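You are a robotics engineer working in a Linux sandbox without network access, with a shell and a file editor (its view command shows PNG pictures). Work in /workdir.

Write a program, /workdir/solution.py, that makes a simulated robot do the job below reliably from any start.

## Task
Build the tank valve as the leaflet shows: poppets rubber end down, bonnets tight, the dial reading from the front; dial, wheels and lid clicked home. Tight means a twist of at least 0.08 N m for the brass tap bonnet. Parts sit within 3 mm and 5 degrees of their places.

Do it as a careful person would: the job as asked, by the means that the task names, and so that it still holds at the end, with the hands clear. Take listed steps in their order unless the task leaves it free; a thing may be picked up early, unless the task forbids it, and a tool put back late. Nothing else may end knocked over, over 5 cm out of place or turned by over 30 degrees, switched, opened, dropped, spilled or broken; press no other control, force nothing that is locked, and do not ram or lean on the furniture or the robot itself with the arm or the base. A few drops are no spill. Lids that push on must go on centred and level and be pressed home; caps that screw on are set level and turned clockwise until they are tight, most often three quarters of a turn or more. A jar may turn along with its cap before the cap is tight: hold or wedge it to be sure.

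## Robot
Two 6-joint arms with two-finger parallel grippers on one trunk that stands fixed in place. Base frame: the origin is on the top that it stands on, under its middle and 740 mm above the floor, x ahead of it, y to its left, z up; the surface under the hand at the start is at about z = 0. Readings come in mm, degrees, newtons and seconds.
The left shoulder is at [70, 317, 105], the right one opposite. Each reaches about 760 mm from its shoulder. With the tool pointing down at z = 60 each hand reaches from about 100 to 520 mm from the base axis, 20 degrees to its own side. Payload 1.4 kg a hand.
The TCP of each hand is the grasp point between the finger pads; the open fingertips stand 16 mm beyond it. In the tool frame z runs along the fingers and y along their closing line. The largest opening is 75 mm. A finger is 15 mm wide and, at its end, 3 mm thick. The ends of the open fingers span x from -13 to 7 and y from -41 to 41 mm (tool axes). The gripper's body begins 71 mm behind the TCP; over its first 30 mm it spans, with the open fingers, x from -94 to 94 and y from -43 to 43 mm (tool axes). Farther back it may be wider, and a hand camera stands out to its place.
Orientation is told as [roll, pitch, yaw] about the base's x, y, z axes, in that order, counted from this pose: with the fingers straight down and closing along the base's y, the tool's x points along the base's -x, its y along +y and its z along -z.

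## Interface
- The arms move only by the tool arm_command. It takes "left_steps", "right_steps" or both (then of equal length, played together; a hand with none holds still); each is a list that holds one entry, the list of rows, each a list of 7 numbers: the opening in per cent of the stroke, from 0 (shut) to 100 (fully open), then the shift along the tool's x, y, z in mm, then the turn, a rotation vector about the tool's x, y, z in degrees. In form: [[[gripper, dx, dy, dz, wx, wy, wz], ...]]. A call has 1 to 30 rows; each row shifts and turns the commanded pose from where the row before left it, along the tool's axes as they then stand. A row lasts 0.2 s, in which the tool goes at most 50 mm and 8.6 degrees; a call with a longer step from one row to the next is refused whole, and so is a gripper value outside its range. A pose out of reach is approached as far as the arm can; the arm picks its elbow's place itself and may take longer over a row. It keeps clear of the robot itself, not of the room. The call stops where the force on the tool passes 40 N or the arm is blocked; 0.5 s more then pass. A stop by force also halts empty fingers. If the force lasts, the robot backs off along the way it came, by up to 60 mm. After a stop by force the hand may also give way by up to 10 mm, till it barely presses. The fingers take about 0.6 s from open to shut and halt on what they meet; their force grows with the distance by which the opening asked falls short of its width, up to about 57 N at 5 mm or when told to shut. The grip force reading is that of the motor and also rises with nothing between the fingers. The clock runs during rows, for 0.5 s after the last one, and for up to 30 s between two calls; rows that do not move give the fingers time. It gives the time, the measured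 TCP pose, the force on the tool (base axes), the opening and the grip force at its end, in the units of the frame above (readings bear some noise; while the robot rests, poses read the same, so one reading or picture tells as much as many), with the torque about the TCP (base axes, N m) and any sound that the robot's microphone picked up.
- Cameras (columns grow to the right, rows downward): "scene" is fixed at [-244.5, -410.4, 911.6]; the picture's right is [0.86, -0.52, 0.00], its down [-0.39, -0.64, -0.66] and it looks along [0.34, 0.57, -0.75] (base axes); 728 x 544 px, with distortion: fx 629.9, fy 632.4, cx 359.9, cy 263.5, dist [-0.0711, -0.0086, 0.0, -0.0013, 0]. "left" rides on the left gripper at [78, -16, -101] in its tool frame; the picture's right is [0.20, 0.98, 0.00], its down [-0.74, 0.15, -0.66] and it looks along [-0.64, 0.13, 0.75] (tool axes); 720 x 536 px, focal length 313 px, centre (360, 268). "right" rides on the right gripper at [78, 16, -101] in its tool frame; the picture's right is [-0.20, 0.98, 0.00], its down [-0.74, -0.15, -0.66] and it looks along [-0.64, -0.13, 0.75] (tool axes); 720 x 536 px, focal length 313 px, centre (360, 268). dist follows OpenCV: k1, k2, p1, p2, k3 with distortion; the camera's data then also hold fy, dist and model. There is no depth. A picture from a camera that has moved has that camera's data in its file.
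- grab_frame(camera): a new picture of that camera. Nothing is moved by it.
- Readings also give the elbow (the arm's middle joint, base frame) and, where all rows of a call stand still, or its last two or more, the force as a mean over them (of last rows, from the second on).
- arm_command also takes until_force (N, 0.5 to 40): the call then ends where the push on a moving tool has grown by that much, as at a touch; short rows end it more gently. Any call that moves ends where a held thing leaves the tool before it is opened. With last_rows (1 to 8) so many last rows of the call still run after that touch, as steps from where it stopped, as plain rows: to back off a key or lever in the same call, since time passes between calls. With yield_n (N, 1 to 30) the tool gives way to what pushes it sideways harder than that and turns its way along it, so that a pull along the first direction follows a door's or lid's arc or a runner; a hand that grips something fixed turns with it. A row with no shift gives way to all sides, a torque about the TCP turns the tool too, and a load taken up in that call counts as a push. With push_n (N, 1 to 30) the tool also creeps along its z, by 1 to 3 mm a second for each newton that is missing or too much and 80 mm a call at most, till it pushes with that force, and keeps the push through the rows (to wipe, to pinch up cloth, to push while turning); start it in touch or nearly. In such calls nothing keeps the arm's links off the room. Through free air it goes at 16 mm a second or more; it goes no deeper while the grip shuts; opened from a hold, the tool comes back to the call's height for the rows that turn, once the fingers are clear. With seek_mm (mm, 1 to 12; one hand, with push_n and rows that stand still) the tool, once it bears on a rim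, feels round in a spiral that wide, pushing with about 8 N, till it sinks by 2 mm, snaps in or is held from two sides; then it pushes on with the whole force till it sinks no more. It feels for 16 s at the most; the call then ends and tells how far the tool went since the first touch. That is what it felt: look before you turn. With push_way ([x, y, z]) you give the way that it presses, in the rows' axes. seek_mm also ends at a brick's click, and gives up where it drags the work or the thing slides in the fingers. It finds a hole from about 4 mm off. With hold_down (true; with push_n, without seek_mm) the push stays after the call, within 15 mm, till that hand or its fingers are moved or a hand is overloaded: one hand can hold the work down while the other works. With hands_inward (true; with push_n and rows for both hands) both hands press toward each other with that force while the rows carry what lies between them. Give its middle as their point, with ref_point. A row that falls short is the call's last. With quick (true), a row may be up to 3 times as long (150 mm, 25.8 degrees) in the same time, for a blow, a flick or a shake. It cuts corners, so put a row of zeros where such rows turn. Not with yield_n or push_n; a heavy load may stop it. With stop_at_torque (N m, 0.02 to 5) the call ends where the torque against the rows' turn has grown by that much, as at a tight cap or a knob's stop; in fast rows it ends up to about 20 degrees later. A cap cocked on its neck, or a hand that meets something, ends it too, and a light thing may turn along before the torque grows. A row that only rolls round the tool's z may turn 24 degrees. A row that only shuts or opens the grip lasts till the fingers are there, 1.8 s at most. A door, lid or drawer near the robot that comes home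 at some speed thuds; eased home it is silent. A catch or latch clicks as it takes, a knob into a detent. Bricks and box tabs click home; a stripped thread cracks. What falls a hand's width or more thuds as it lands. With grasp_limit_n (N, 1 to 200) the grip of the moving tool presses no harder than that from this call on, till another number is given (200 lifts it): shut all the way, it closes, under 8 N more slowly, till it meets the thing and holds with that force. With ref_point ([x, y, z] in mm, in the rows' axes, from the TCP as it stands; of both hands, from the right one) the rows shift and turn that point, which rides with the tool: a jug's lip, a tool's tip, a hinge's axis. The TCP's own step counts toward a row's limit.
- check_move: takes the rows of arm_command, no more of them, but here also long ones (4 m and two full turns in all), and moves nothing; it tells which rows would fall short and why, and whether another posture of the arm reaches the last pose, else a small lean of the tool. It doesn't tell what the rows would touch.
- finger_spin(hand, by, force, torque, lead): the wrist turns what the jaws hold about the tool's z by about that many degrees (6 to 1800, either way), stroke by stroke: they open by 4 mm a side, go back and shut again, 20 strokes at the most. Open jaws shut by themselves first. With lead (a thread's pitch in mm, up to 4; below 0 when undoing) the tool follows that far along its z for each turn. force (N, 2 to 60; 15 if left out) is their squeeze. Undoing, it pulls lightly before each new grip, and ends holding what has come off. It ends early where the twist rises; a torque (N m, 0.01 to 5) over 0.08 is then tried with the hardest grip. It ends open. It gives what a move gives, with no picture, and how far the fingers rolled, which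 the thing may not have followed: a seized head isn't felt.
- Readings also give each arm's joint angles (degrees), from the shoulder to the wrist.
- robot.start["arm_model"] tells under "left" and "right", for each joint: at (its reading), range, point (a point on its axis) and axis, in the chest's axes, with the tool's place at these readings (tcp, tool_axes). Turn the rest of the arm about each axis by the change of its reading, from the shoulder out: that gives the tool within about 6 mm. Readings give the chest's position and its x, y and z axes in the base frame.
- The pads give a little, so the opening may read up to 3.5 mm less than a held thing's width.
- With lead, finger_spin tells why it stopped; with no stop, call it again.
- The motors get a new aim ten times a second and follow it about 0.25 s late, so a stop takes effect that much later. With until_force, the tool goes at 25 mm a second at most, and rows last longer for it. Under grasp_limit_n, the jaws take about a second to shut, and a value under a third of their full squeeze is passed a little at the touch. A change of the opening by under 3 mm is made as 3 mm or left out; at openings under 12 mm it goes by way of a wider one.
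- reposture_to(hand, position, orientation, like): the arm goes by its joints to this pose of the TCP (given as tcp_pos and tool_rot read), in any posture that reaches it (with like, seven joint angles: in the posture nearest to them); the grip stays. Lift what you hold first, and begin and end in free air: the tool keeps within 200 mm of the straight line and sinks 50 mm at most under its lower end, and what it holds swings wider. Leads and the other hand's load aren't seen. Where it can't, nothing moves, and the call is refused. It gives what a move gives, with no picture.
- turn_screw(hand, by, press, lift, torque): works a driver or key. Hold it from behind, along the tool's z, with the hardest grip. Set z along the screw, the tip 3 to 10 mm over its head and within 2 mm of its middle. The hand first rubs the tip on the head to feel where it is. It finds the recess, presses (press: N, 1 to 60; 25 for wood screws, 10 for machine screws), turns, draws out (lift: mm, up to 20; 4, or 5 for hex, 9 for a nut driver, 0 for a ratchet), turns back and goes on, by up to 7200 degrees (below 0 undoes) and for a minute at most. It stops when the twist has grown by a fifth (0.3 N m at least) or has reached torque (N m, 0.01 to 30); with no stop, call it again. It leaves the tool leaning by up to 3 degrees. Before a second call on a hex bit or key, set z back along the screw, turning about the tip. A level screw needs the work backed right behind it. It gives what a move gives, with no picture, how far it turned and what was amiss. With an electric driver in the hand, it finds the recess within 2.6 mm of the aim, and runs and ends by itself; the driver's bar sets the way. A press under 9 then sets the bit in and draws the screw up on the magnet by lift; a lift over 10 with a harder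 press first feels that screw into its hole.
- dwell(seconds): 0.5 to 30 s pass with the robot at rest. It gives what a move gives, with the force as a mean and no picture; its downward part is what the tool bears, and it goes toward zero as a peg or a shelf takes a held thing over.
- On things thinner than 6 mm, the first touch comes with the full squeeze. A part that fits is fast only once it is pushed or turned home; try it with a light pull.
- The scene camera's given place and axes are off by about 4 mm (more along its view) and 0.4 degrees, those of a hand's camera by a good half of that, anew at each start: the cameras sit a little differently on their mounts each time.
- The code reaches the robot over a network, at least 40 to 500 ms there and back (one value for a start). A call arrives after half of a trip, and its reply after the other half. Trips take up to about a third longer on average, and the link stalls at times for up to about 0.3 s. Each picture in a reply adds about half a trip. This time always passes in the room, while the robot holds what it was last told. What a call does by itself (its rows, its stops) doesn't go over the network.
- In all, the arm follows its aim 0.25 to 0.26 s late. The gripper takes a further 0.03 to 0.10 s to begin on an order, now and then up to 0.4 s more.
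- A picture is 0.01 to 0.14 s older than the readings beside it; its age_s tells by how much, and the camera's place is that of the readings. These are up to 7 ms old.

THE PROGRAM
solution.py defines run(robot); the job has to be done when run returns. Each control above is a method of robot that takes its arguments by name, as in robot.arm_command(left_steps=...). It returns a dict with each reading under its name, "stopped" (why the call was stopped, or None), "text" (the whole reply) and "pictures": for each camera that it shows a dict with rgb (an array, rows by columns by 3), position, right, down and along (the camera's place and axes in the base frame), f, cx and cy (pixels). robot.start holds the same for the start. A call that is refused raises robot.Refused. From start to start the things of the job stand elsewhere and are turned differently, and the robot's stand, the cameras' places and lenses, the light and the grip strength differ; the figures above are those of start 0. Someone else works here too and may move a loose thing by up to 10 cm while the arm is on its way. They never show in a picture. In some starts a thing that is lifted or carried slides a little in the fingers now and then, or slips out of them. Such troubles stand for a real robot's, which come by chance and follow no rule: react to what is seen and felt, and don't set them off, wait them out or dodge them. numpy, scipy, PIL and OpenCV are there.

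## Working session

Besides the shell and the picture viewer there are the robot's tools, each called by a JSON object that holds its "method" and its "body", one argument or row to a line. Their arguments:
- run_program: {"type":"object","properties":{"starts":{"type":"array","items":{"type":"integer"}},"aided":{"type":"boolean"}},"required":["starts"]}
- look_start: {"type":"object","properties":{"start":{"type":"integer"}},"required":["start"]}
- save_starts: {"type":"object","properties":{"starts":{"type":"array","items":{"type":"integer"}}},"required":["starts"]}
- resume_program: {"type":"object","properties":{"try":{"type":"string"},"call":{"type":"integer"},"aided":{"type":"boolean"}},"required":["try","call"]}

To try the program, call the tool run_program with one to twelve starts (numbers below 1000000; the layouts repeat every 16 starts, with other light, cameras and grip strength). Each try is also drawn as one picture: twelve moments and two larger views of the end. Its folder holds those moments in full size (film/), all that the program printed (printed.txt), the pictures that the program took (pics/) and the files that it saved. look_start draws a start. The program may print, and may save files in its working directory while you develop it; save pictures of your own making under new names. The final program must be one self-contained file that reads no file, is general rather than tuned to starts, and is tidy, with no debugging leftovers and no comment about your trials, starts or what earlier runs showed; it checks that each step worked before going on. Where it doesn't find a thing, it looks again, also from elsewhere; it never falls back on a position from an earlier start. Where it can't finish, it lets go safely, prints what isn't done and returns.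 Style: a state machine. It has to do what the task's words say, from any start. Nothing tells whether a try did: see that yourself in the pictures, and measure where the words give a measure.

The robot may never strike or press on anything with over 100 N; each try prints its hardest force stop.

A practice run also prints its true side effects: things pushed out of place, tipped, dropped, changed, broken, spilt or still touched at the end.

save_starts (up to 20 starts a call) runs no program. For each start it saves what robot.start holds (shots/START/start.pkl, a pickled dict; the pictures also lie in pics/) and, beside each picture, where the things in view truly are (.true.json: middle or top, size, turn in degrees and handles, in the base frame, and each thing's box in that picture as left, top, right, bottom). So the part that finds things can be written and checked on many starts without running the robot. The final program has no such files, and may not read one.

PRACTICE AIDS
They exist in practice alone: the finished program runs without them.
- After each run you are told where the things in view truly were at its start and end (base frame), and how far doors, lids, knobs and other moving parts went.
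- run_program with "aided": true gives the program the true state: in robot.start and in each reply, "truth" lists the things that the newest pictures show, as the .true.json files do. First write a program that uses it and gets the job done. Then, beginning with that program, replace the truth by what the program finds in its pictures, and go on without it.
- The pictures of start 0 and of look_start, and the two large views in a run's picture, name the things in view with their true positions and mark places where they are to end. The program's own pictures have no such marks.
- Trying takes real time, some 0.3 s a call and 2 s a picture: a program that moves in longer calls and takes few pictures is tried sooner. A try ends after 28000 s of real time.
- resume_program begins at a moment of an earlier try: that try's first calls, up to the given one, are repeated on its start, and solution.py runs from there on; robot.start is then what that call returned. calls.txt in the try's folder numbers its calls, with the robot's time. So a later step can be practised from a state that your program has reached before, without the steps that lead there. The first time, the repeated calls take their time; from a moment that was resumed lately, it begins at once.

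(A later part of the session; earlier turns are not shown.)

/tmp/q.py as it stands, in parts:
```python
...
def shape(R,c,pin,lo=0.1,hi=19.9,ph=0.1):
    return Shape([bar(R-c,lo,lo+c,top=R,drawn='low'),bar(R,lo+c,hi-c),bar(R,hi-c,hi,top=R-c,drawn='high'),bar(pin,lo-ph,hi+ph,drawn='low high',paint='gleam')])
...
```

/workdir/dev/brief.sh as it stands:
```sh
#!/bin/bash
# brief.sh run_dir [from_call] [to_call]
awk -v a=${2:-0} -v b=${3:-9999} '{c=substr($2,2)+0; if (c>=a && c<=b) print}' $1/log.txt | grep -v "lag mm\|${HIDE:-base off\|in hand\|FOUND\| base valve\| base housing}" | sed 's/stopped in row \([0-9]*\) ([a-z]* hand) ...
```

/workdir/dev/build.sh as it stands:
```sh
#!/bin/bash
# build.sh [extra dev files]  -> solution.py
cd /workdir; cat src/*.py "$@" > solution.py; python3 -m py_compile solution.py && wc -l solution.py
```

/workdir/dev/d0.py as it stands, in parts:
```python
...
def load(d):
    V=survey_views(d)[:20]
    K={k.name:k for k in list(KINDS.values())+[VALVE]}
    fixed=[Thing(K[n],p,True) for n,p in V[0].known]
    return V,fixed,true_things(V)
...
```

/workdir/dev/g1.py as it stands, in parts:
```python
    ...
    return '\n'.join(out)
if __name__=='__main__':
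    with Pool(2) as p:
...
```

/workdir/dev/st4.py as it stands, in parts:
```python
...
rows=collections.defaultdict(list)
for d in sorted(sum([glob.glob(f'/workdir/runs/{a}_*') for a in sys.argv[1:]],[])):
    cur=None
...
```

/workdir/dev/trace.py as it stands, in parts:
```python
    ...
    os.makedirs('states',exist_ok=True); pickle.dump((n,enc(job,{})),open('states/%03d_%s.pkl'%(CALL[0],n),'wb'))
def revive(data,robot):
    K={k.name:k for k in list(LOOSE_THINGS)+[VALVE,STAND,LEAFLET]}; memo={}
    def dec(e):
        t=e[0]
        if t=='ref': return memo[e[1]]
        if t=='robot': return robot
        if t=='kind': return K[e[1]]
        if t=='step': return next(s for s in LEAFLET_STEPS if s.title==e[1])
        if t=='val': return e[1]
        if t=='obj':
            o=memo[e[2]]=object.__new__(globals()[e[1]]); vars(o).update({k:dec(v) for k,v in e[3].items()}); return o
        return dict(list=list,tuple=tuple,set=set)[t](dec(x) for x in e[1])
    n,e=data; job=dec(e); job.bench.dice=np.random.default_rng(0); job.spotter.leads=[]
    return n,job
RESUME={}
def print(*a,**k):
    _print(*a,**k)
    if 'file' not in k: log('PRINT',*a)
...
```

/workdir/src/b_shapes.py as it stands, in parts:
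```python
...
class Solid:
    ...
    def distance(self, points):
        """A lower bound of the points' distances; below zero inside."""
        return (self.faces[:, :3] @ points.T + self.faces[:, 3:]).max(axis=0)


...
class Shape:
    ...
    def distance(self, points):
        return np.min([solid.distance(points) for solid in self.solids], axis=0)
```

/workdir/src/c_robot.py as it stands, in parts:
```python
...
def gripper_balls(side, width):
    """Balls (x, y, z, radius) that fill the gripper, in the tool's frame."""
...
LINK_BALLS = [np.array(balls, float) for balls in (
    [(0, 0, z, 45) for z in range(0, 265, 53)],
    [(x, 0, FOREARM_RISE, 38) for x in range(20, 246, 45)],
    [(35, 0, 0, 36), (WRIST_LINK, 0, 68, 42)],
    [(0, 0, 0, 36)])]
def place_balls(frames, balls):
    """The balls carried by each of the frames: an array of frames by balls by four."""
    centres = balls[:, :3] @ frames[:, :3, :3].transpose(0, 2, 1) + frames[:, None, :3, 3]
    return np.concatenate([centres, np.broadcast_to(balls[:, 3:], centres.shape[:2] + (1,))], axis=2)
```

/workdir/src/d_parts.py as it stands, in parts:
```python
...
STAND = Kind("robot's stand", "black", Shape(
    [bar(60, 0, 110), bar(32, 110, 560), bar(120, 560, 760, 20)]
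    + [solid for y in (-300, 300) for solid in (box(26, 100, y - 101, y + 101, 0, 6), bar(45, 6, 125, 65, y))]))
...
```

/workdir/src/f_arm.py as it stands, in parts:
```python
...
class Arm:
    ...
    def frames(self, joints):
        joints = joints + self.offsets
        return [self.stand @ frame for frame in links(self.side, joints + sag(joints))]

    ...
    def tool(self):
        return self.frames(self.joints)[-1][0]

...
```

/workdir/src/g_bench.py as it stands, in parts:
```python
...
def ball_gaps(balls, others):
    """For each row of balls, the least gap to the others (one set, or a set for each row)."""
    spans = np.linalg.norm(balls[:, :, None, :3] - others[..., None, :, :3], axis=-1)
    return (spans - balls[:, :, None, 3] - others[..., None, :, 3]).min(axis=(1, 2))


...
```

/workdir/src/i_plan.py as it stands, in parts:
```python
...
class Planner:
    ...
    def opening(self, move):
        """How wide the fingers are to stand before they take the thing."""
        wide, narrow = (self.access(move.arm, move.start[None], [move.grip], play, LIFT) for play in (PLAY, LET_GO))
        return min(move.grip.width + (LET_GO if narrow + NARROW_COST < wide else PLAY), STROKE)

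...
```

```bash
cd /workdir; W=200 dev/brief.sh runs/024_start10 529 640 | grep -v "^c[0-9]* \(SURVEY\|PLAN\)" | cut -c1-175 | head -150
```

```text
c529 MOVE housing left cost 119.6 from [756.3 15.8 37.6] tilt 68/68 w 3 bite 6 RELAY [180. -60. 0.] tilt 0>0
c529 APPROACH
c530 arm r 12 t1041 tcp [287.2, -300.6, 431.1] F [-0.6, -0.4, -1.6] w 49.0
c531 arm l 20 t1046 tcp [721.1, 84.3, 118.4] F [1.2, 0.0, 0.9] w 24.5
c532 arm l 11 t1049 tcp [646.3, 77.2, 142.1] F [-3.2, 0.3, -0.7] w 14.6
c533 confirm housing True at [755.5 16.1 38.9] tilt 0 yaw 99 doubt 2.3 scores [0.74, 0.74, 0.74, 0.59]
c534 arm l 11 t1054 tcp [720.3, 79.8, 119.4] F [3.0, -1.7, -0.7] w 24.5
c534 GRASP
c535 arm l 2 t1055 tcp [721.7, 79.4, 101.2] F [3.7, -1.3, -0.3] w 24.5
c536 arm l 6 u12 t1057 tcp [719.2, 79.0, 70.8] F [2.6, -1.3, 0.3] w 24.5
c537 arm l 1 t1058 tcp [721.1, 78.8, 76.4] F [-4.7, 1.5, 0.8] w 24.5
c538 arm l 3 {'grasp_limit_n': 57.0} t1059 tcp [721.7, 79.2, 77.9] F [1.7, -1.5, 2.4] w 2.5
c539 arm l 5 t1061 tcp [719.7, 80.4, 117.3] F [-2.9, 1.6, -1.6] w 2.5
c540 load housing q0.87 297 at [753.4 17.4 77.6] tilt 1.4 yaw 98.9
c540 CARRY
c541 arm l 28 t1069 tcp [245.4, -37.5, 122.7] F [-0.8, 0.4, -0.6] w 2.5
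c541 SET_DOWN
c542 load housing q0.86 297 at [183.7 -59.9 78.8] tilt 0.8 yaw 0.2
c543 arm l 7 u12 t1071 tcp [241.7, -39.5, 90.1] F [1.0, 0.0, -0.8] w 2.5
c544 arm l 8 u5 t1074 tcp [241.8, -39.5, 79.9] F [-0.5, -0.2, -0.7] w 2.5 STOP8
c545 arm l 3 t1075 tcp [241.3, -39.4, 79.7] F [0.4, 1.1, -0.8] w 12.4
c546 arm l 6 t1077 tcp [241.0, -40.1, 125.1] F [0.1, -0.7, -1.0] w 12.4
c546 MOVE housing right cost 6.1 from [180.1 -61.7 37.6] tilt 23/23 w 3 bite 8 final
c546 APPROACH
c547 arm l 19 t1084 tcp [286.7, 302.9, 429.5] F [0.1, 0.2, 0.9] w 12.4
c548 arm r 16 t1088 tcp [243.7, -56.2, 118.2] F [1.1, 0.4, 0.8] w 25.1
c549 confirm housing True at [177.8 -59.8 38.1] tilt 0 yaw -0 doubt 1.3 scores [0.64, 0.64, 0.45, 0.4]
c549 GRASP
c550 arm r 2 t1090 tcp [238.9, -51.5, 98.8] F [1.4, 0.3, 0.9] w 25.1
c551 arm r 6 u12 t1092 tcp [238.9, -53.8, 71.5] F [0.8, -0.6, 0.7] w 25.1
c552 arm r 1 t1093 tcp [240.5, -53.0, 73.2] F [-1.1, 0.5, -0.4] w 25.1
c553 arm r 3 {'grasp_limit_n': 57.0} t1094 tcp [240.6, -53.4, 73.2] F [-0.7, -0.8, 0.3] w 2.5
c554 arm r 5 t1096 tcp [241.9, -52.7, 116.6] F [-0.3, -0.1, -2.4] w 2.5
c555 load housing q0.82 1145 at [179.1 -59.8 80.9] tilt 0.2 yaw -0.4
c555 CARRY
c556 arm r 26 t1103 tcp [495.8, -150.1, 195.4] F [-2.1, 0.0, -1.9] w 2.5
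c556 INSERT
c557 load housing q0.86 1144 at [498.4 -86.9 160.7] tilt 0.5 yaw -89.7
c557 over seat [ 1.7 -2.6 122.3 -0.1 -0.5 0.3]
c558 arm r 1 t1104 tcp [496.5, -149.2, 193.0] F [2.2, 0.3, -0.7] w 2.5
c559 arm r 2 t1106 tcp [498.3, -149.7, 168.7] F [2.5, 0.9, 0.3] w 2.5
c560 arm r 2 t1107 tcp [498.1, -147.4, 143.8] F [3.2, 1.7, -1.0] w 2.5
c561 arm r 5 u10 t1109 tcp [498.6, -150.2, 123.1] F [1.1, 1.0, -0.2] w 2.5
c562 load housing q0.88 832 at [502. -87. 88.9] tilt 0.2 yaw -90.2
c562 over seat [ 1.7 0.9 49.9 0. -0.1 0.1]
c563 arm r 1 t1110 tcp [498.2, -148.9, 124.3] F [-0.2, -0.1, -1.7] w 2.5
c564 arm r 1 t1111 tcp [496.9, -148.0, 121.6] F [1.4, 0.2, -0.1] w 2.5
c565 arm r 1 t1112 tcp [497.8, -148.7, 123.2] F [0.5, 0.0, -1.4] w 2.5
c566 arm r 1 t1113 tcp [497.8, -148.7, 123.2] F [1.0, -0.1, -0.9] w 2.5
c567 arm r 1 t1114 tcp [497.5, -148.2, 123.3] F [1.0, -0.1, -0.4] w 2.5
c568 arm r 4 u7 t1116 tcp [497.6, -149.1, 117.0] F [0.1, 0.7, -2.2] w 2.5
c569 load housing q0.90 755 at [500.8 -85.7 83.1] tilt 0.3 yaw -90.1
c569 over seat [ 0.6 -0.1 43.7 -0.6 0.1 -0.3]
c570 arm r 4 u7 t1118 tcp [497.1, -146.7, 112.3] F [0.6, -0.1, 0.4] w 2.5 STOP4
c570 RELEASE
c571 arm r 3 t1119 tcp [498.4, -146.1, 113.3] F [0.1, -0.4, -0.8] w 12.7
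c572 arm r 11 t1122 tcp [497.5, -146.3, 196.4] F [-1.8, -1.0, -1.1] w 12.7
c572 CHECK
c573 check housing q0.94 544 at [501. -84.8 76.9] tilt 0.1 yaw -89.3
c573 off [ 0.2 0.2 -0.8 0.1 -0. 0.7] likeness fast False
c573 MOVE left hose stub right cost 40.0 from [ 241.2 -210.9 18.9] tilt 0/0 w 40 bite 4 RELAY [ 240. -210. 0.] tilt 0>0
c573 APPROACH
c574 arm r 9 t1126 tcp [251.2, -208.8, 90.4] F [0.6, 0.7, -0.5] w 62.3
c575 confirm hose stub True at [ 240. -209.7 19. ] tilt 0 yaw -180 doubt 1.0 scores [0.81, 0.81, 0.81, 0.49]
c575 GRASP
c576 arm r 2 t1129 tcp [248.2, -205.1, 72.0] F [0.4, -0.8, 0.4] w 62.3
c577 arm r 6 u12 t1131 tcp [247.7, -205.8, 45.8] F [0.9, 0.4, 0.1] w 62.3
c578 arm r 3 {'grasp_limit_n': 57.0} t1133 tcp [247.6, -205.4, 45.6] F [0.1, 0.2, 0.1] w 39.1
c579 arm r 5 t1135 tcp [249.1, -204.9, 90.7] F [0.4, 0.0, -0.3] w 39.1
c580 load hose stub q0.78 388 at [ 241. -208.4 64.1] tilt 0.7 yaw -179.8
c580 CARRY
c581 arm r 24 t1141 tcp [238.0, -217.2, 93.1] F [0.2, 0.5, 0.5] w 39.1
c581 SET_DOWN
c582 load hose stub q0.77 388 at [ 240.3 -210.3 64. ] tilt 0.0 yaw 90.2
c583 arm r 8 u12 t1144 tcp [236.6, -218.0, 57.5] F [-0.8, -0.4, -0.5] w 39.1
c584 arm r 8 u5 t1146 tcp [236.1, -218.1, 48.1] F [0.2, 0.8, -0.1] w 39.1 STOP7
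c585 arm r 3 t1147 tcp [236.5, -217.7, 47.9] F [-0.6, 0.1, 0.0] w 49.0
c586 arm r 6 t1149 tcp [238.1, -218.3, 92.1] F [-0.3, -0.8, -1.3] w 49.0
c586 MOVE left hose stub right cost 26.4 from [ 238.8 -211.2 18.9] tilt 38/38 w 40 bite 2 final
c586 APPROACH
c587 arm r 30 t1157 tcp [238.8, -228.3, 96.1] F [0.2, -0.3, 0.2] w 62.0
c588 confirm hose stub True at [ 238.1 -211.7 18.2] tilt 0 yaw 90 doubt 1.6 scores [0.91, 0.91, 0.91, 0.91]
c588 GRASP
c589 arm r 2 t1160 tcp [238.6, -228.0, 72.5] F [-0.9, 0.0, 1.1] w 62.0
c590 arm r 6 u12 t1162 tcp [239.3, -231.0, 46.8] F [-0.6, -0.2, 0.2] w 62.0
c591 arm r 1 t1163 tcp [238.9, -229.3, 45.4] F [0.3, 0.1, -0.7] w 62.0
c592 arm r 3 {'grasp_limit_n': 57.0} t1165 tcp [238.7, -228.9, 45.4] F [-0.6, 0.6, 0.0] w 39.1
c593 arm r 5 t1167 tcp [238.8, -230.1, 89.7] F [0.2, -0.3, -1.0] w 39.1
c594 load hose stub q0.87 299 at [ 237.7 -212.5 62.4] tilt 0.6 yaw 89.8
c594 CARRY
c595 arm r 26 t1173 tcp [558.9, -80.8, 181.7] F [-1.9, -1.8, -1.3] w 39.1
c595 INSERT
c596 load hose stub q0.88 300 at [579.3 -84.9 151.4] tilt 0.2 yaw 0.6
c596 over seat [ 0.9 -1. 132.2 0.1 0.1 0.7]
c597 arm r 3 u10 t1175 tcp [557.2, -80.2, 166.1] F [1.9, 0.9, 1.1] w 39.1
c598 load hose stub q0.85 300 at [577.6 -84.5 135.9] tilt 0.3 yaw 0.2
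c598 over seat [ -0.8 -0.2 115.9 -0.1 0.4 0.4]
c599 arm r 1 t1177 tcp [557.9, -79.4, 169.5] F [-2.6, -2.5, -2.6] w 39.1
c600 arm r 1 t1178 tcp [557.6, -79.7, 169.1] F [0.5, 0.4, 0.8] w 39.1
c601 arm r 4 u7 t1179 tcp [556.4, -79.4, 158.7] F [-0.2, -1.1, -0.6] w 39.1
c602 load hose stub q0.86 294 at [577.1 -84.2 128.6] tilt 0.6 yaw -0.7
c602 over seat [ -0.7 -0.4 108.8 -0.5 0.1 -0.7]
c603 arm r 12 u7 t1183 tcp [557.1, -80.6, 137.8] F [1.5, 0.7, 1.9] w 39.1
c603 RELEASE
c604 arm r 3 t1185 tcp [557.6, -79.5, 138.4] F [-0.6, -1.1, -0.5] w 49.0
c605 arm r 6 t1187 tcp [558.7, -78.1, 179.7] F [-2.5, -1.2, -1.8] w 49.0
c605 CHECK
c606 check hose stub q0.88 235 at [577.7 -84.1 96.2] tilt 0.4 yaw 0.7
c606 off [-0.6 -0.2 -0. -0. -0.3 0.1] likeness fast False
c606 MOVE right hose stub right cost 120.7 from [ 749.1 -116.9 18.9] tilt 49/49 w 26 bite 4.0 RELAY [ 240. -210. 0.] tilt 0>0
c606 APPROACH
c607 arm r 16 t1192 tcp [713.0, -112.7, 78.4] F [1.5, 0.1, -0.4] w 35.0
c608 confirm hose stub True at [ 753.4 -115. 20.7] tilt 0 yaw -121 doubt 2.3 scores [0.71, 0.63, 0.59, 0.58]
c608 GRASP
c609 arm r 2 t1195 tcp [732.5, -117.5, 69.1] F [-2.1, -0.5, 0.7] w 35.0
c609 PRINT Setback: the right arm cannot reach that pose
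c609 RECOVER
c610 arm r 3 t1196 tcp [729.8, -118.4, 63.7] F [-2.9, -0.5, -0.3] w 44.0
c611 arm r 4 t1198 tcp [714.3, -108.7, 86.9] F [3.0, 1.0, 0.4] w 44.0
c611 MOVE right hose stub right cost 119.9 from [ 753.4 -115. 20.7] tilt 53/53 w 26 bite 4.0 RELAY [ 240. -210. 0.] tilt 0>0
c611 APPROACH
c612 arm r 7 t1201 tcp [718.7, -112.9, 79.9] F [-2.6, -0.1, -1.3] w 48.0
c613 confirm hose stub True at [ 751.8 -116.9 19.3] tilt 0 yaw -122 doubt 2.6 scores [0.73, 0.71, 0.65, 0.61]
c613 GRASP
c614 arm r 2 t1204 tcp [723.5, -116.8, 58.2] F [-3.7, -1.3, 0.2] w 48.0
c615 arm r 5 u12 t1206 tcp [735.6, -124.0, 39.6] F [-3.4, 0.1, 0.4] w 48.0
c616 arm r 1 t1207 tcp [736.9, -124.9, 39.3] F [-3.7, -0.8, 0.8] w 48.0
c617 arm r 3 {'grasp_limit_n': 57.0} t1208 tcp [738.0, -125.6, 38.2] F [2.0, 0.8, 1.8] w 24.2
c618 arm r 5 t1210 tcp [718.8, -114.6, 74.5] F [4.2, 1.5, 0.6] w 24.2
c619 load hose stub q0.76 272 at [ 733. -106. 56.2] tilt 1.2 yaw -121.4
c619 CARRY
c620 arm r 20 t1216 tcp [510.3, -93.4, 309.8] F [1.1, 1.2, 2.3] w 24.2
c621 arm r 20 t1220 tcp [212.7, -172.9, 65.7] F [-0.6, 0.5, 0.3] w 24.2
c621 SET_DOWN
c622 load hose stub q0.77 235 at [ 238.4 -183.8 57.9] tilt 1.1 yaw 178.4
c623 arm r 8 u12 t1223 tcp [215.0, -194.6, 41.1] F [-0.1, 0.3, -0.5] w 24.2 right hand out of reach, approached as far as the arm can: row 8 (row 8: the arm would meet the rob
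c624 arm r 1 t1224 tcp [215.0, -194.7, 41.1] F [-0.3, 1.5, -0.5] w 23.9 right hand out of reach, approached as far as the arm can: row 1 (row 1: the arm would meet the robot's
c625 arm r 10 u5 t1227 tcp [215.0, -194.8, 41.0] F [0.4, 0.9, -0.5] w 23.9
c626 arm r 10 u9 t1230 tcp [214.9, -194.9, 39.3] F [0.0, 0.5, 0.3] w 23.9
c626 PRINT Setback: the hose stub does not get down to the bench there
c626 RECOVER
c626 CARRY
c627 arm r 21 t1235 tcp [172.9, -226.4, 107.7] F [0.6, 1.2, 0.9] w 23.9
c628 arm r 20 t1240 tcp [232.6, -219.9, 77.0] F [0.1, 0.4, -0.1] w 23.9
c628 SET_DOWN
c629 load hose stub q0.78 240 at [ 238.6 -209.6 59.4] tilt 90.3 yaw 163.8
c630 arm r 7 u12 t1243 tcp [235.5, -220.1, 43.2] F [-0.9, 0.6, 0.0] w 23.9
c631 arm r 8 u5 t1245 tcp [234.2, -219.7, 33.0] F [0.7, -0.4, -0.2] w 23.9 STOP8
c632 arm r 3 t1247 tcp [235.0, -220.9, 32.5] F [0.4, -0.5, 0.3] w 35.0
c633 arm r 6 t1249 tcp [234.2, -219.1, 77.7] F [-0.2, 0.1, -0.7] w 35.0
```

```bash
cd /workdir; cat > dev/g6.py <<'E'
from g1 import *
def load_job(path):
    src=open('/workdir/dev/trace.py').read(); exec(src[src.index('def revive'):src.index('RESUME={}')],globals())
    return revive(pickle.load(open(path,'rb')),None)[1]
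if __name__=='__main__':
  for p,h in (('024_start10/states/626_RECOVER.pkl',1),('023_start26/states/650_RECOVER.pkl',1),('023_start26/states/237_RECOVER.pkl',0),('023_start10/states/243_RECOVER.pkl',0)):
    job=load_job('/workdir/runs/'+p); arm=job.arms[h]; b=job.bench
    *body,tl=arm.frames(arm.joints); B=place_balls(tl,gripper_balls(arm.side,round(arm.width)))[0]
    print(p,arm.joints.round(),arm.tool[:3,3])
    for k,s in enumerate(STAND.shape.solids):
        d=s.distance(B[:,:3])-B[:,3]
        if d.min()<70: print('  solid',k,d.min().round(1),B[d.argmin()].round(),gripper_balls(arm.side,round(arm.width))[d.argmin()].round())
    for f,balls,n in zip(body,LINK_BALLS,'upper fore wrist motor'.split()):
        L=place_balls(f,balls)[0]; print('  ',n,'to stand',[(k,(s.distance(L[:,:3])-L[:,3]).min().round()) for k,s in enumerate(STAND.shape.solids) if (s.distance(L[:,:3])-L[:,3]).min()<60],'to hand',ball_gaps(B[None],L).round())
E
cd dev;  OMP_NUM_THREADS=1 python3 g6.py; head -30 se3.py; cat self_exp.py | head -40
```

```text
024_start10/states/626_RECOVER.pkl [ 68.  -9. 142.  53. 141.  56.] [ 224.16 -202.58   38.6 ]
  solid 3 24.8 [  92. -177.   39.    8.] [  85.   24. -102.    8.]
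  solid 4 61.5 [  79. -186.   44.    8.] [  95.   13. -111.    8.]
   upper to stand [(3, np.float64(50.0)), (4, np.float64(-66.0))] to hand [55.]
   fore to stand [] to hand [1.]
   wrist to stand [] to hand [-32.]
   motor to stand [] to hand [-65.]
023_start26/states/650_RECOVER.pkl [ 69. -10. 141.  54. 141.  56.] [ 222.75 -200.22   43.32]
  solid 3 29.6 [  90. -177.   44.    8.] [  85.   24. -102.    8.]
  solid 4 61.5 [  77. -186.   49.    8.] [  95.   13. -111.    8.]
   upper to stand [(3, np.float64(52.0)), (4, np.float64(-66.0))] to hand [54.]
   fore to stand [] to hand [1.]
   wrist to stand [] to hand [-32.]
   motor to stand [] to hand [-65.]
023_start26/states/237_RECOVER.pkl [ 82.  42.  66.  56.  85. -11.] [ 122.83 -165.12   36.36]
  solid 0 48.7 [107. -45. 120.   8.] [  93.  -25. -111.    8.]
  solid 3 23.2 [  96. -175.   31.    2.] [-11. -26.   8.   2.]
  solid 4 18.6 [  74. -230.  117.    7.] [-87. -43. -60.   7.]
   upper to stand [(5, np.float64(47.0)), (6, np.float64(-67.0))] to hand [177.]
   fore to stand [(1, np.float64(32.0))] to hand [-1.]
   wrist to stand [(4, np.float64(58.0))] to hand [-34.]
   motor to stand [] to hand [-65.]
023_start10/states/243_RECOVER.pkl [ 82.  42.  67.  55.  84. -14.] [ 124.19 -163.52   28.95]
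  solid 0 53.2 [113. -44. 113.   8.] [  93.  -25. -111.    8.]
  solid 3 23.2 [  97. -176.   32.    3.] [-15. -26.   1.   3.]
  solid 4 21.5 [  74. -227.  109.    7.] [-87. -43. -60.   7.]
   upper to stand [(5, np.float64(50.0)), (6, np.float64(-67.0))] to hand [181.]
   fore to stand [(1, np.float64(32.0))] to hand [-1.]
   wrist to stand [(4, np.float64(51.0))] to hand [-34.]
   motor to stand [] to hand [-65.]
from lib import *
rows,F,Y=pickle.load(open('/tmp/se.pkl','rb'))
np.set_printoptions(precision=0,threshold=100000)
G=F[Y]; G=G[np.argsort(-G[:,5])]
print('rfoot r0 z standhand standwrist hand-upper wrist-upper hand-fore joints'); print(G[:42])
for lo,hi in ((-9,0),(0,5),(5,10),(10,15),(15,20),(20,25),(25,30),(30,40),(40,60)):
    m=(F[:,5]>=lo)&(F[:,5]<hi); m2=(F[:,3]>=lo)&(F[:,3]<hi); print(lo,hi,'hand-upper',m.sum(),Y[m].sum(),'stand-hand',m2.sum(),Y[m2].sum())

# ---- dev only: where the robot's own guard refuses ----
def run(robot):
    job=Job(robot); b=job.bench; rng=np.random.default_rng(int(robot.start['pictures']['scene']['rgb'].sum())%100000); out=[]
    for a in job.arms: a.opening=45; b.travel(a,PARKED)
    arm=job.arms[rng.integers(2)]
    while len(out)<260:
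        near=rng.random()<0.7
        c=foot(arm.side)[:3,3] if near else np.zeros(3); r=rng.uniform(90,220); an=rng.uniform(-110,110)
        p=c+rot_z(an)@(r,0,0)+UP*rng.uniform(15,90)
        T=pose(p,rot_z(rng.uniform(0,360))@rot_y(rng.uniform(-50,40))@DOWNWARD)
        J=solve_joints(arm.side,T)[0]
        if joint_room(J)<3: continue
        g,h=b.room(arm,J[None],45)
        if g[0]<-5 or h[0]<1: continue
        mid=J.copy(); mid[1:4]=PARKED[1:4]; far=solve_joints(arm.side,pose(p+unit((p-foot(arm.side)[:3,3])*(1,1,0))*(60 if near else -60)+UP*50,T[:3,:3]))[0]
        if joint_room(far)<3: continue
        way=np.vstack([np.linspace(arm.joints,mid,5)[1:],np.linspace(mid,far,7)[1:],np.linspace(far,J,5)[1:]])
        R=list(links(arm.side,way)[-1]); rows=[[60]+to_step(inverse(p0)@q).round(3).tolist() for p0,q in zip([arm.reading]+R,R)]
        try: t=robot.check_move(**{arm.name+'_steps':[rows]})['text']
        except robot.Refused as e: t='REFUSED '+str(e)
        out.append((arm.side,J,way,t))
    pickle.dump(out,open('self.pkl','wb'))
```

```bash
cd /workdir; dev/build.sh dev/trace.py
```

```text
2659 solution.py
```

{"method": "run_program", "body": {
  "starts": [138,143,144,145,146,147,148,149,150,151,152,153]
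}}

```text
start 138: the program ran to its end; ended at 1214 s after 646 calls; force stops 0; side effects: none; picture: runs/025_start138/film.png
truly, at the start (base frame, mm): tap poppet middle [372.0, -285.0, 24.0], turned -28.0 degrees; tap poppet middle [408.0, -304.0, 24.0], turned -28.0 degrees; gauge magnet rotor middle [254.0, -361.0, 10.0], turned -95.0 degrees; yellow valve housing middle [753.0, 14.0, 38.0], turned -171.0 degrees; vent hose stub middle [615.0, -125.0, 19.0], turned -141.0 degrees; vent hose stub middle [750.0, -116.0, 19.0], turned -120.0 degrees; brass tap bonnet middle [221.0, -121.0, 16.0], turned -10.0 degrees; red hand wheel middle [318.0, -23.0, 8.0], turned 99.0 degrees; brass tap bonnet middle [121.0, -170.0, 11.0], turned -95.0 degrees; green hand wheel middle [313.0, -101.0, 8.0], turned 142.0 degrees; level dial middle [109.0, -92.0, 8.0], turned -1.0 degrees; clear housing lid middle [221.0, 137.0, 14.0], turned 46.0 degrees; small drilled block middle [390.0, -294.0, 11.0], turned -28.0 degrees; tank valve leaflet middle [595.0, 227.0, 133.0], turned -4.0 degrees
truly, at the end (base frame, mm): yellow valve housing middle [500.0, -85.0, 78.0], turned 0.0 degrees; vent hose stub middle [577.0, -84.0, 97.0], turned 0.0 degrees; brass tap bonnet middle [473.0, -71.0, 88.0], turned -90.0 degrees; red hand wheel middle [473.0, -71.0, 101.0], turned 59.0 degrees; green hand wheel middle [527.0, -71.0, 101.0], turned -90.0 degrees; level dial middle [500.0, -107.0, 82.0], turned 2.0 degrees; clear housing lid middle [500.0, -85.0, 123.0], turned 0.0 degrees; small drilled block middle [390.0, -294.0, 11.0], turned -28.0 degrees
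Setback: the fingers did not get down to the bonnet
Setback: the hose stub does not get down to the bench there
The valve is built.

start 143: the program ran to its end; ended at 879 s after 466 calls; force stops 0; side effects: none; picture: runs/025_start143/film.png
truly, at the start (base frame, mm): tap poppet middle [163.0, 62.0, 24.0], turned -70.0 degrees; tap poppet middle [245.0, 32.0, 14.0], turned 101.0 degrees; gauge magnet rotor middle [352.0, 215.0, 10.0], turned 166.0 degrees; yellow valve housing middle [352.0, -361.0, 38.0], turned -18.0 degrees; vent hose stub middle [131.0, -465.0, 19.0], turned -7.0 degrees; vent hose stub middle [464.0, -98.0, 19.0], turned -26.0 degrees; brass tap bonnet middle [287.0, 78.0, 11.0], turned 119.0 degrees; red hand wheel middle [145.0, -133.0, 8.0], turned 3.0 degrees; brass tap bonnet middle [273.0, 192.0, 11.0], turned 91.0 degrees; green hand wheel middle [198.0, 205.0, 8.0], turned 23.0 degrees; level dial middle [437.0, 302.0, 8.0], turned -114.0 degrees; clear housing lid middle [508.0, 160.0, 14.0], turned 144.0 degrees; tank valve leaflet middle [642.0, -175.0, 133.0], turned -85.0 degrees; small drilled block middle [170.0, 43.0, 11.0], turned -70.0 degrees
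truly, at the end (base frame, mm): yellow valve housing middle [315.0, -100.0, 78.0], turned 90.0 degrees; vent hose stub middle [315.0, -23.0, 97.0], turned 90.0 degrees; vent hose stub middle [315.0, -178.0, 97.0], turned -90.0 degrees; brass tap bonnet middle [329.0, -73.0, 88.0], turned 60.0 degrees; red hand wheel middle [329.0, -73.0, 101.0], turned 60.0 degrees; brass tap bonnet middle [329.0, -127.0, 88.0], turned -177.0 degrees; green hand wheel middle [329.0, -127.0, 101.0], turned -150.0 degrees; level dial middle [293.0, -100.0, 82.0], turned -90.0 degrees; clear housing lid middle [315.0, -100.0, 123.0], turned 90.0 degrees
The valve is built.

start 144: the program ran to its end; ended at 888 s after 448 calls; force stops 0; side effects: none; picture: runs/025_start144/film.png
truly, at the start (base frame, mm): tap poppet middle [156.0, 453.0, 24.0], turned -73.0 degrees; tap poppet middle [168.0, 415.0, 24.0], turned -73.0 degrees; gauge magnet rotor middle [340.0, 667.0, 10.0], turned -47.0 degrees; yellow valve housing middle [380.0, 0.0, 38.0], turned -169.0 degrees; vent hose stub middle [245.0, 59.0, 19.0], turned 179.0 degrees; vent hose stub middle [126.0, -158.0, 19.0], turned -62.0 degrees; brass tap bonnet middle [268.0, 510.0, 11.0], turned 38.0 degrees; red hand wheel middle [478.0, 231.0, 8.0], turned -73.0 degrees; brass tap bonnet middle [217.0, 573.0, 11.0], turned -135.0 degrees; green hand wheel middle [89.0, 641.0, 8.0], turned -93.0 degrees; level dial middle [302.0, 571.0, 8.0], turned -82.0 degrees; clear housing lid middle [426.0, 495.0, 14.0], turned -82.0 degrees; small drilled block middle [162.0, 434.0, 11.0], turned -73.0 degrees
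truly, at the end (base frame, mm): yellow valve housing middle [315.0, 250.0, 78.0], turned -90.0 degrees; vent hose stub middle [314.0, 173.0, 97.0], turned -90.0 degrees; vent hose stub middle [315.0, 328.0, 97.0], turned 90.0 degrees; brass tap bonnet middle [329.0, 223.0, 88.0], turned -119.0 degrees; red hand wheel middle [329.0, 277.0, 101.0], turned 120.0 degrees; brass tap bonnet middle [329.0, 277.0, 88.0], turned 120.0 degrees; green hand wheel middle [329.0, 223.0, 101.0], turned -90.0 degrees; level dial middle [293.0, 250.0, 82.0], turned -89.0 degrees; clear housing lid middle [315.0, 250.0, 123.0], turned -90.0 degrees
The valve is built.

start 145: the program ran to its end; ended at 1015 s after 503 calls; force stops 0; side effects: none; picture: runs/025_start145/film.png
truly, at the start (base frame, mm): tap poppet middle [187.0, -86.0, 24.0], turned -94.0 degrees; tap poppet middle [333.0, -135.0, 14.0], turned -8.0 degrees; gauge magnet rotor middle [323.0, -50.0, 10.0], turned 23.0 degrees; yellow valve housing middle [135.0, -530.0, 38.0], turned 45.0 degrees; vent hose stub middle [374.0, -459.0, 19.0], turned 172.0 degrees; vent hose stub middle [199.0, -747.0, 19.0], turned 72.0 degrees; brass tap bonnet middle [275.0, -43.0, 16.0], turned -129.0 degrees; red hand wheel middle [406.0, -183.0, 8.0], turned 66.0 degrees; brass tap bonnet middle [188.0, 34.0, 11.0], turned 152.0 degrees; green hand wheel middle [382.0, 188.0, 8.0], turned -90.0 degrees; level dial middle [358.0, 63.0, 8.0], turned -79.0 degrees; clear housing lid middle [520.0, 37.0, 14.0], turned -76.0 degrees; tank valve leaflet middle [596.0, -353.0, 133.0], turned -91.0 degrees; small drilled block middle [186.0, -106.0, 11.0], turned -94.0 degrees
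truly, at the end (base frame, mm): tap poppet middle [329.0, -327.0, 76.0], turned -26.0 degrees; gauge magnet rotor middle [293.0, -300.0, 72.0], turned -110.0 degrees; yellow valve housing middle [315.0, -300.0, 78.0], turned 90.0 degrees; vent hose stub middle [315.0, -223.0, 97.0], turned 90.0 degrees; vent hose stub middle [316.0, -378.0, 97.0], turned -90.0 degrees; brass tap bonnet middle [329.0, -273.0, 88.0], turned -121.0 degrees; red hand wheel middle [329.0, -273.0, 101.0], turned 90.0 degrees; brass tap bonnet middle [329.0, -327.0, 88.0], turned -120.0 degrees; level dial middle [293.0, -300.0, 82.0], turned -89.0 degrees; clear housing lid middle [315.0, -300.0, 123.0], turned -90.0 degrees
Setback: the poppet has slipped out of the fingers
Setback: the green wheel has slid in the fingers
The valve is built.

start 146: the program ran to its end; ended at 1025 s after 446 calls; force stops 0; side effects: none; picture: runs/025_start146/film.png
truly, at the start (base frame, mm): tap poppet middle [125.0, 6.0, 24.0], turned -77.0 degrees; tap poppet middle [171.0, -82.0, 14.0], turned -155.0 degrees; gauge magnet rotor middle [362.0, 300.0, 10.0], turned 77.0 degrees; yellow valve housing middle [378.0, -347.0, 38.0], turned 87.0 degrees; vent hose stub middle [236.0, -237.0, 19.0], turned 119.0 degrees; vent hose stub middle [350.0, -483.0, 19.0], turned 30.0 degrees; brass tap bonnet middle [319.0, 83.0, 16.0], turned -98.0 degrees; red hand wheel middle [455.0, 4.0, 8.0], turned 51.0 degrees; brass tap bonnet middle [154.0, 176.0, 16.0], turned -51.0 degrees; green hand wheel middle [278.0, 326.0, 8.0], turned 77.0 degrees; clear housing lid middle [455.0, 144.0, 14.0], turned 33.0 degrees; tank valve leaflet middle [578.0, -278.0, 133.0], turned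 -89.0 degrees; small drilled block middle [129.0, -14.0, 11.0], turned -77.0 degrees
truly, at the end (base frame, mm): yellow valve housing middle [315.0, -100.0, 78.0], turned 90.0 degrees; vent hose stub middle [315.0, -178.0, 97.0], turned -90.0 degrees; vent hose stub middle [316.0, -23.0, 97.0], turned 90.0 degrees; brass tap bonnet middle [329.0, -73.0, 88.0], turned -121.0 degrees; red hand wheel middle [329.0, -73.0, 101.0], turned 30.0 degrees; brass tap bonnet middle [329.0, -127.0, 88.0], turned -60.0 degrees; green hand wheel middle [329.0, -127.0, 101.0], turned 0.0 degrees; level dial middle [293.0, -100.0, 82.0], turned -91.0 degrees; clear housing lid middle [315.0, -100.0, 123.0], turned -90.0 degrees
Setback: the fingers did not close on the rotor
The valve is built.

start 147: the program ran to its end; ended at 878 s after 424 calls; force stops 0; side effects: none; picture: runs/025_start147/film.png
truly, at the start (base frame, mm): tap poppet middle [174.0, 80.0, 24.0], turned -76.0 degrees; tap poppet middle [192.0, -69.0, 14.0], turned 35.0 degrees; yellow valve housing middle [425.0, -323.0, 38.0], turned -149.0 degrees; vent hose stub middle [406.0, -459.0, 19.0], turned 43.0 degrees; brass tap bonnet middle [328.0, 185.0, 16.0], turned -104.0 degrees; red hand wheel middle [129.0, -86.0, 8.0], turned -86.0 degrees; brass tap bonnet middle [173.0, 272.0, 11.0], turned 11.0 degrees; green hand wheel middle [50.0, 98.0, 8.0], turned 27.0 degrees; level dial middle [321.0, 236.0, 8.0], turned -94.0 degrees; clear housing lid middle [446.0, 119.0, 14.0], turned 174.0 degrees; tank valve leaflet middle [653.0, -135.0, 133.0], turned -91.0 degrees; small drilled block middle [179.0, 60.0, 11.0], turned -76.0 degrees
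truly, at the end (base frame, mm): yellow valve housing middle [315.0, -100.0, 78.0], turned -90.0 degrees; vent hose stub middle [315.0, -22.0, 97.0], turned 90.0 degrees; vent hose stub middle [315.0, -178.0, 97.0], turned -90.0 degrees; brass tap bonnet middle [329.0, -73.0, 88.0], turned -180.0 degrees; red hand wheel middle [329.0, -73.0, 101.0], turned -90.0 degrees; brass tap bonnet middle [329.0, -127.0, 88.0], turned 180.0 degrees; level dial middle [293.0, -100.0, 82.0], turned -90.0 degrees; clear housing lid middle [315.0, -100.0, 123.0], turned 90.0 degrees
The valve is built.

start 148: the program ran to its end; ended at 842 s after 440 calls; force stops 0; side effects: none; picture: runs/025_start148/film.png
truly, at the start (base frame, mm): tap poppet middle [352.0, 145.0, 24.0], turned -69.0 degrees; tap poppet middle [366.0, 108.0, 24.0], turned -69.0 degrees; gauge magnet rotor middle [416.0, 47.0, 10.0], turned -100.0 degrees; yellow valve housing middle [429.0, -302.0, 38.0], turned -80.0 degrees; vent hose stub middle [143.0, -159.0, 19.0], turned 24.0 degrees; vent hose stub middle [276.0, -590.0, 19.0], turned 37.0 degrees; brass tap bonnet middle [162.0, 96.0, 16.0], turned -123.0 degrees; red hand wheel middle [219.0, 57.0, 8.0], turned 32.0 degrees; brass tap bonnet middle [311.0, 212.0, 11.0], turned -179.0 degrees; green hand wheel middle [169.0, 227.0, 8.0], turned -150.0 degrees; level dial middle [410.0, 297.0, 8.0], turned -120.0 degrees; clear housing lid middle [593.0, 174.0, 14.0], turned -88.0 degrees; small drilled block middle [359.0, 126.0, 11.0], turned -69.0 degrees; tank valve leaflet middle [667.0, -224.0, 133.0], turned -90.0 degrees
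truly, at the end (base frame, mm): yellow valve housing middle [315.0, -100.0, 78.0], turned -90.0 degrees; vent hose stub middle [315.0, -178.0, 97.0], turned -90.0 degrees; vent hose stub middle [314.0, -22.0, 97.0], turned 90.0 degrees; brass tap bonnet middle [329.0, -73.0, 88.0], turned 151.0 degrees; red hand wheel middle [329.0, -73.0, 101.0], turned -90.0 degrees; brass tap bonnet middle [329.0, -127.0, 88.0], turned -180.0 degrees; green hand wheel middle [329.0, -127.0, 101.0], turned 120.0 degrees; level dial middle [293.0, -100.0, 82.0], turned -89.0 degrees; clear housing lid middle [315.0, -100.0, 123.0], turned -180.0 degrees
The valve is built.

start 149: the program ran to its end; ended at 972 s after 447 calls; force stops 0; side effects: none; picture: runs/025_start149/film.png
truly, at the start (base frame, mm): tap poppet middle [276.0, -59.0, 24.0], turned -54.0 degrees; tap poppet middle [357.0, -152.0, 14.0], turned -14.0 degrees; gauge magnet rotor middle [356.0, 123.0, 10.0], turned -149.0 degrees; yellow valve housing middle [150.0, -520.0, 38.0], turned -148.0 degrees; vent hose stub middle [402.0, -553.0, 19.0], turned -39.0 degrees; vent hose stub middle [499.0, -360.0, 19.0], turned 6.0 degrees; brass tap bonnet middle [166.0, 28.0, 11.0], turned 174.0 degrees; brass tap bonnet middle [262.0, 18.0, 16.0], turned -57.0 degrees; green hand wheel middle [467.0, 64.0, 8.0], turned 99.0 degrees; level dial middle [255.0, 75.0, 8.0], turned 20.0 degrees; clear housing lid middle [457.0, -83.0, 14.0], turned 179.0 degrees; tank valve leaflet middle [660.0, -353.0, 133.0], turned -89.0 degrees; small drilled block middle [287.0, -75.0, 11.0], turned -54.0 degrees
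truly, at the end (base frame, mm): tap poppet middle [329.0, -273.0, 76.0], turned -84.0 degrees; tap poppet middle [329.0, -327.0, 76.0], turned -43.0 degrees; gauge magnet rotor middle [293.0, -300.0, 72.0], turned 151.0 degrees; yellow valve housing middle [315.0, -300.0, 78.0], turned -90.0 degrees; vent hose stub middle [316.0, -377.0, 97.0], turned -90.0 degrees; vent hose stub middle [316.0, -222.0, 97.0], turned 90.0 degrees; brass tap bonnet middle [329.0, -327.0, 88.0], turned -120.0 degrees; red hand wheel middle [329.0, -273.0, 101.0], turned -60.0 degrees; brass tap bonnet middle [329.0, -273.0, 88.0], turned -121.0 degrees; green hand wheel middle [329.0, -327.0, 101.0], turned 59.0 degrees; level dial middle [293.0, -300.0, 82.0], turned -91.0 degrees; clear housing lid middle [315.0, -300.0, 123.0], turned -180.0 degrees
The valve is built.

start 150: the program ran to its end; ended at 899 s after 457 calls; force stops 0; side effects: none; picture: runs/025_start150/film.png
truly, at the start (base frame, mm): tap poppet middle [168.0, -63.0, 24.0], turned -96.0 degrees; tap poppet middle [281.0, -34.0, 14.0], turned 34.0 degrees; gauge magnet rotor middle [289.0, 95.0, 10.0], turned -34.0 degrees; yellow valve housing middle [107.0, -619.0, 38.0], turned -116.0 degrees; vent hose stub middle [243.0, -303.0, 19.0], turned -65.0 degrees; brass tap bonnet middle [294.0, 15.0, 16.0], turned -74.0 degrees; red hand wheel middle [507.0, -83.0, 8.0], turned -110.0 degrees; green hand wheel middle [203.0, 80.0, 8.0], turned 170.0 degrees; level dial middle [402.0, 35.0, 8.0], turned -96.0 degrees; clear housing lid middle [556.0, 137.0, 14.0], turned -109.0 degrees; tank valve leaflet middle [537.0, -414.0, 133.0], turned -98.0 degrees; small drilled block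 middle [166.0, -82.0, 11.0], turned -96.0 degrees
truly, at the end (base frame, mm): yellow valve housing middle [315.0, -200.0, 78.0], turned -90.0 degrees; vent hose stub middle [315.0, -123.0, 97.0], turned 90.0 degrees; vent hose stub middle [315.0, -278.0, 97.0], turned -90.0 degrees; brass tap bonnet middle [329.0, -173.0, 88.0], turned -120.0 degrees; red hand wheel middle [329.0, -173.0, 101.0], turned -120.0 degrees; brass tap bonnet middle [329.0, -227.0, 88.0], turned -61.0 degrees; green hand wheel middle [329.0, -227.0, 101.0], turned 149.0 degrees; level dial middle [293.0, -200.0, 82.0], turned -91.0 degrees; clear housing lid middle [315.0, -200.0, 123.0], turned -90.0 degrees
Setback: the bonnet does not get down to the bench there
The valve is built.

start 151: the program ran to its end; ended at 1403 s after 555 calls; force stops 0; side effects: none; picture: runs/025_start151/film.png
truly, at the start (base frame, mm): tap poppet middle [380.0, 125.0, 24.0], turned -99.0 degrees; tap poppet middle [173.0, -78.0, 14.0], turned 62.0 degrees; gauge magnet rotor middle [457.0, -43.0, 10.0], turned 147.0 degrees; yellow valve housing middle [313.0, -405.0, 38.0], turned -169.0 degrees; vent hose stub middle [400.0, -236.0, 19.0], turned 120.0 degrees; vent hose stub middle [146.0, -191.0, 19.0], turned -93.0 degrees; brass tap bonnet middle [137.0, 181.0, 16.0], turned -86.0 degrees; red hand wheel middle [260.0, 147.0, 8.0], turned 117.0 degrees; brass tap bonnet middle [232.0, 254.0, 11.0], turned 93.0 degrees; green hand wheel middle [449.0, 63.0, 8.0], turned 80.0 degrees; level dial middle [347.0, 326.0, 8.0], turned 34.0 degrees; clear housing lid middle [572.0, 192.0, 14.0], turned 107.0 degrees; small drilled block middle [377.0, 105.0, 11.0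], turned -99.0 degrees; tank valve leaflet middle [655.0, -268.0, 133.0], turned -96.0 degrees
truly, at the end (base frame, mm): yellow valve housing middle [315.0, -100.0, 78.0], turned -90.0 degrees; vent hose stub middle [315.0, -23.0, 97.0], turned 90.0 degrees; vent hose stub middle [315.0, -178.0, 97.0], turned -90.0 degrees; brass tap bonnet middle [329.0, -73.0, 88.0], turned 180.0 degrees; red hand wheel middle [329.0, -73.0, 101.0], turned 90.0 degrees; brass tap bonnet middle [329.0, -127.0, 88.0], turned -179.0 degrees; green hand wheel middle [329.0, -127.0, 101.0], turned 60.0 degrees; level dial middle [293.0, -100.0, 82.0], turned -90.0 degrees; clear housing lid middle [315.0, -100.0, 123.0], turned 90.0 degrees
Setback: the fingers did not get down to the bonnet
Setback: the bonnet has slipped out of the fingers
Setback: the hose stub has slipped out of the fingers
Setback: the hose stub has slipped out of the fingers
Setback: the hose stub has slipped out of the fingers
The valve is built.

start 152: the program ran to its end; ended at 919 s after 426 calls; force stops 0; side effects: none; picture: runs/025_start152/film.png
truly, at the start (base frame, mm): tap poppet middle [304.0, 209.0, 24.0], turned -58.0 degrees; tap poppet middle [239.0, 108.0, 14.0], turned -70.0 degrees; gauge magnet rotor middle [447.0, 79.0, 10.0], turned -122.0 degrees; yellow valve housing middle [422.0, -243.0, 38.0], turned 71.0 degrees; vent hose stub middle [294.0, -362.0, 19.0], turned -177.0 degrees; vent hose stub middle [158.0, -210.0, 19.0], turned -14.0 degrees; brass tap bonnet middle [180.0, 203.0, 16.0], turned -97.0 degrees; red hand wheel middle [160.0, 91.0, 8.0], turned 33.0 degrees; brass tap bonnet middle [172.0, 406.0, 11.0], turned -15.0 degrees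; green hand wheel middle [463.0, 196.0, 8.0], turned 21.0 degrees; level dial middle [382.0, 410.0, 8.0], turned 67.0 degrees; clear housing lid middle [519.0, 334.0, 14.0], turned 18.0 degrees; small drilled block middle [315.0, 192.0, 11.0], turned -58.0 degrees; tank valve leaflet middle [662.0, -111.0, 133.0], turned -92.0 degrees
truly, at the end (base frame, mm): yellow valve housing middle [315.0, 0.0, 78.0], turned 90.0 degrees; vent hose stub middle [315.0, -78.0, 97.0], turned -90.0 degrees; vent hose stub middle [315.0, 78.0, 97.0], turned 90.0 degrees; brass tap bonnet middle [329.0, 27.0, 88.0], turned 121.0 degrees; red hand wheel middle [329.0, 27.0, 101.0], turned -30.0 degrees; green hand wheel middle [329.0, -27.0, 101.0], turned -30.0 degrees; level dial middle [293.0, 0.0, 82.0], turned -91.0 degrees; clear housing lid middle [315.0, 0.0, 123.0], turned 0.0 degrees; small drilled block middle [315.0, 192.0, 11.0], turned -58.0 degrees
The valve is built.

start 153: the program ran to its end; ended at 1104 s after 431 calls; force stops 0; side effects: mv rotor on the floor; picture: runs/025_start153/film.png
truly, at the start (base frame, mm): tap poppet middle [371.0, 178.0, 24.0], turned -65.0 degrees; tap poppet middle [171.0, 82.0, 14.0], turned 175.0 degrees; gauge magnet rotor middle [318.0, 450.0, 10.0], turned 118.0 degrees; yellow valve housing middle [259.0, -244.0, 38.0], turned -160.0 degrees; vent hose stub middle [386.0, -262.0, 19.0], turned 85.0 degrees; vent hose stub middle [421.0, -388.0, 19.0], turned 95.0 degrees; brass tap bonnet middle [145.0, 234.0, 16.0], turned -63.0 degrees; red hand wheel middle [137.0, 1.0, 8.0], turned -103.0 degrees; brass tap bonnet middle [236.0, 252.0, 11.0], turned 120.0 degrees; green hand wheel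 middle [462.0, 39.0, 8.0], turned -87.0 degrees; level dial middle [331.0, 318.0, 8.0], turned -119.0 degrees; clear housing lid middle [532.0, 373.0, 14.0], turned 88.0 degrees; small drilled block middle [379.0, 160.0, 11.0], turned -65.0 degrees; tank valve leaflet middle [633.0, -27.0, 133.0], turned -98.0 degrees
truly, at the end (base frame, mm): yellow valve housing middle [259.0, -244.0, 38.0], turned -160.0 degrees; vent hose stub middle [386.0, -262.0, 19.0], turned 85.0 degrees; vent hose stub middle [421.0, -388.0, 19.0], turned 95.0 degrees; brass tap bonnet middle [329.0, 27.0, 88.0], turned 121.0 degrees; red hand wheel middle [137.0, 1.0, 8.0], turned -103.0 degrees; brass tap bonnet middle [329.0, -27.0, 88.0], turned 180.0 degrees; green hand wheel middle [462.0, 39.0, 8.0], turned -87.0 degrees; level dial middle [331.0, 318.0, 8.0], turned -119.0 degrees; clear housing lid middle [532.0, 373.0, 14.0], turned 88.0 degrees
Setback: the rotor has slipped out of the fingers
The rotor is nowhere to be seen.
Not done: rotor, dial, red wheel, green wheel, housing, left hose stub, right hose stub, lid
```

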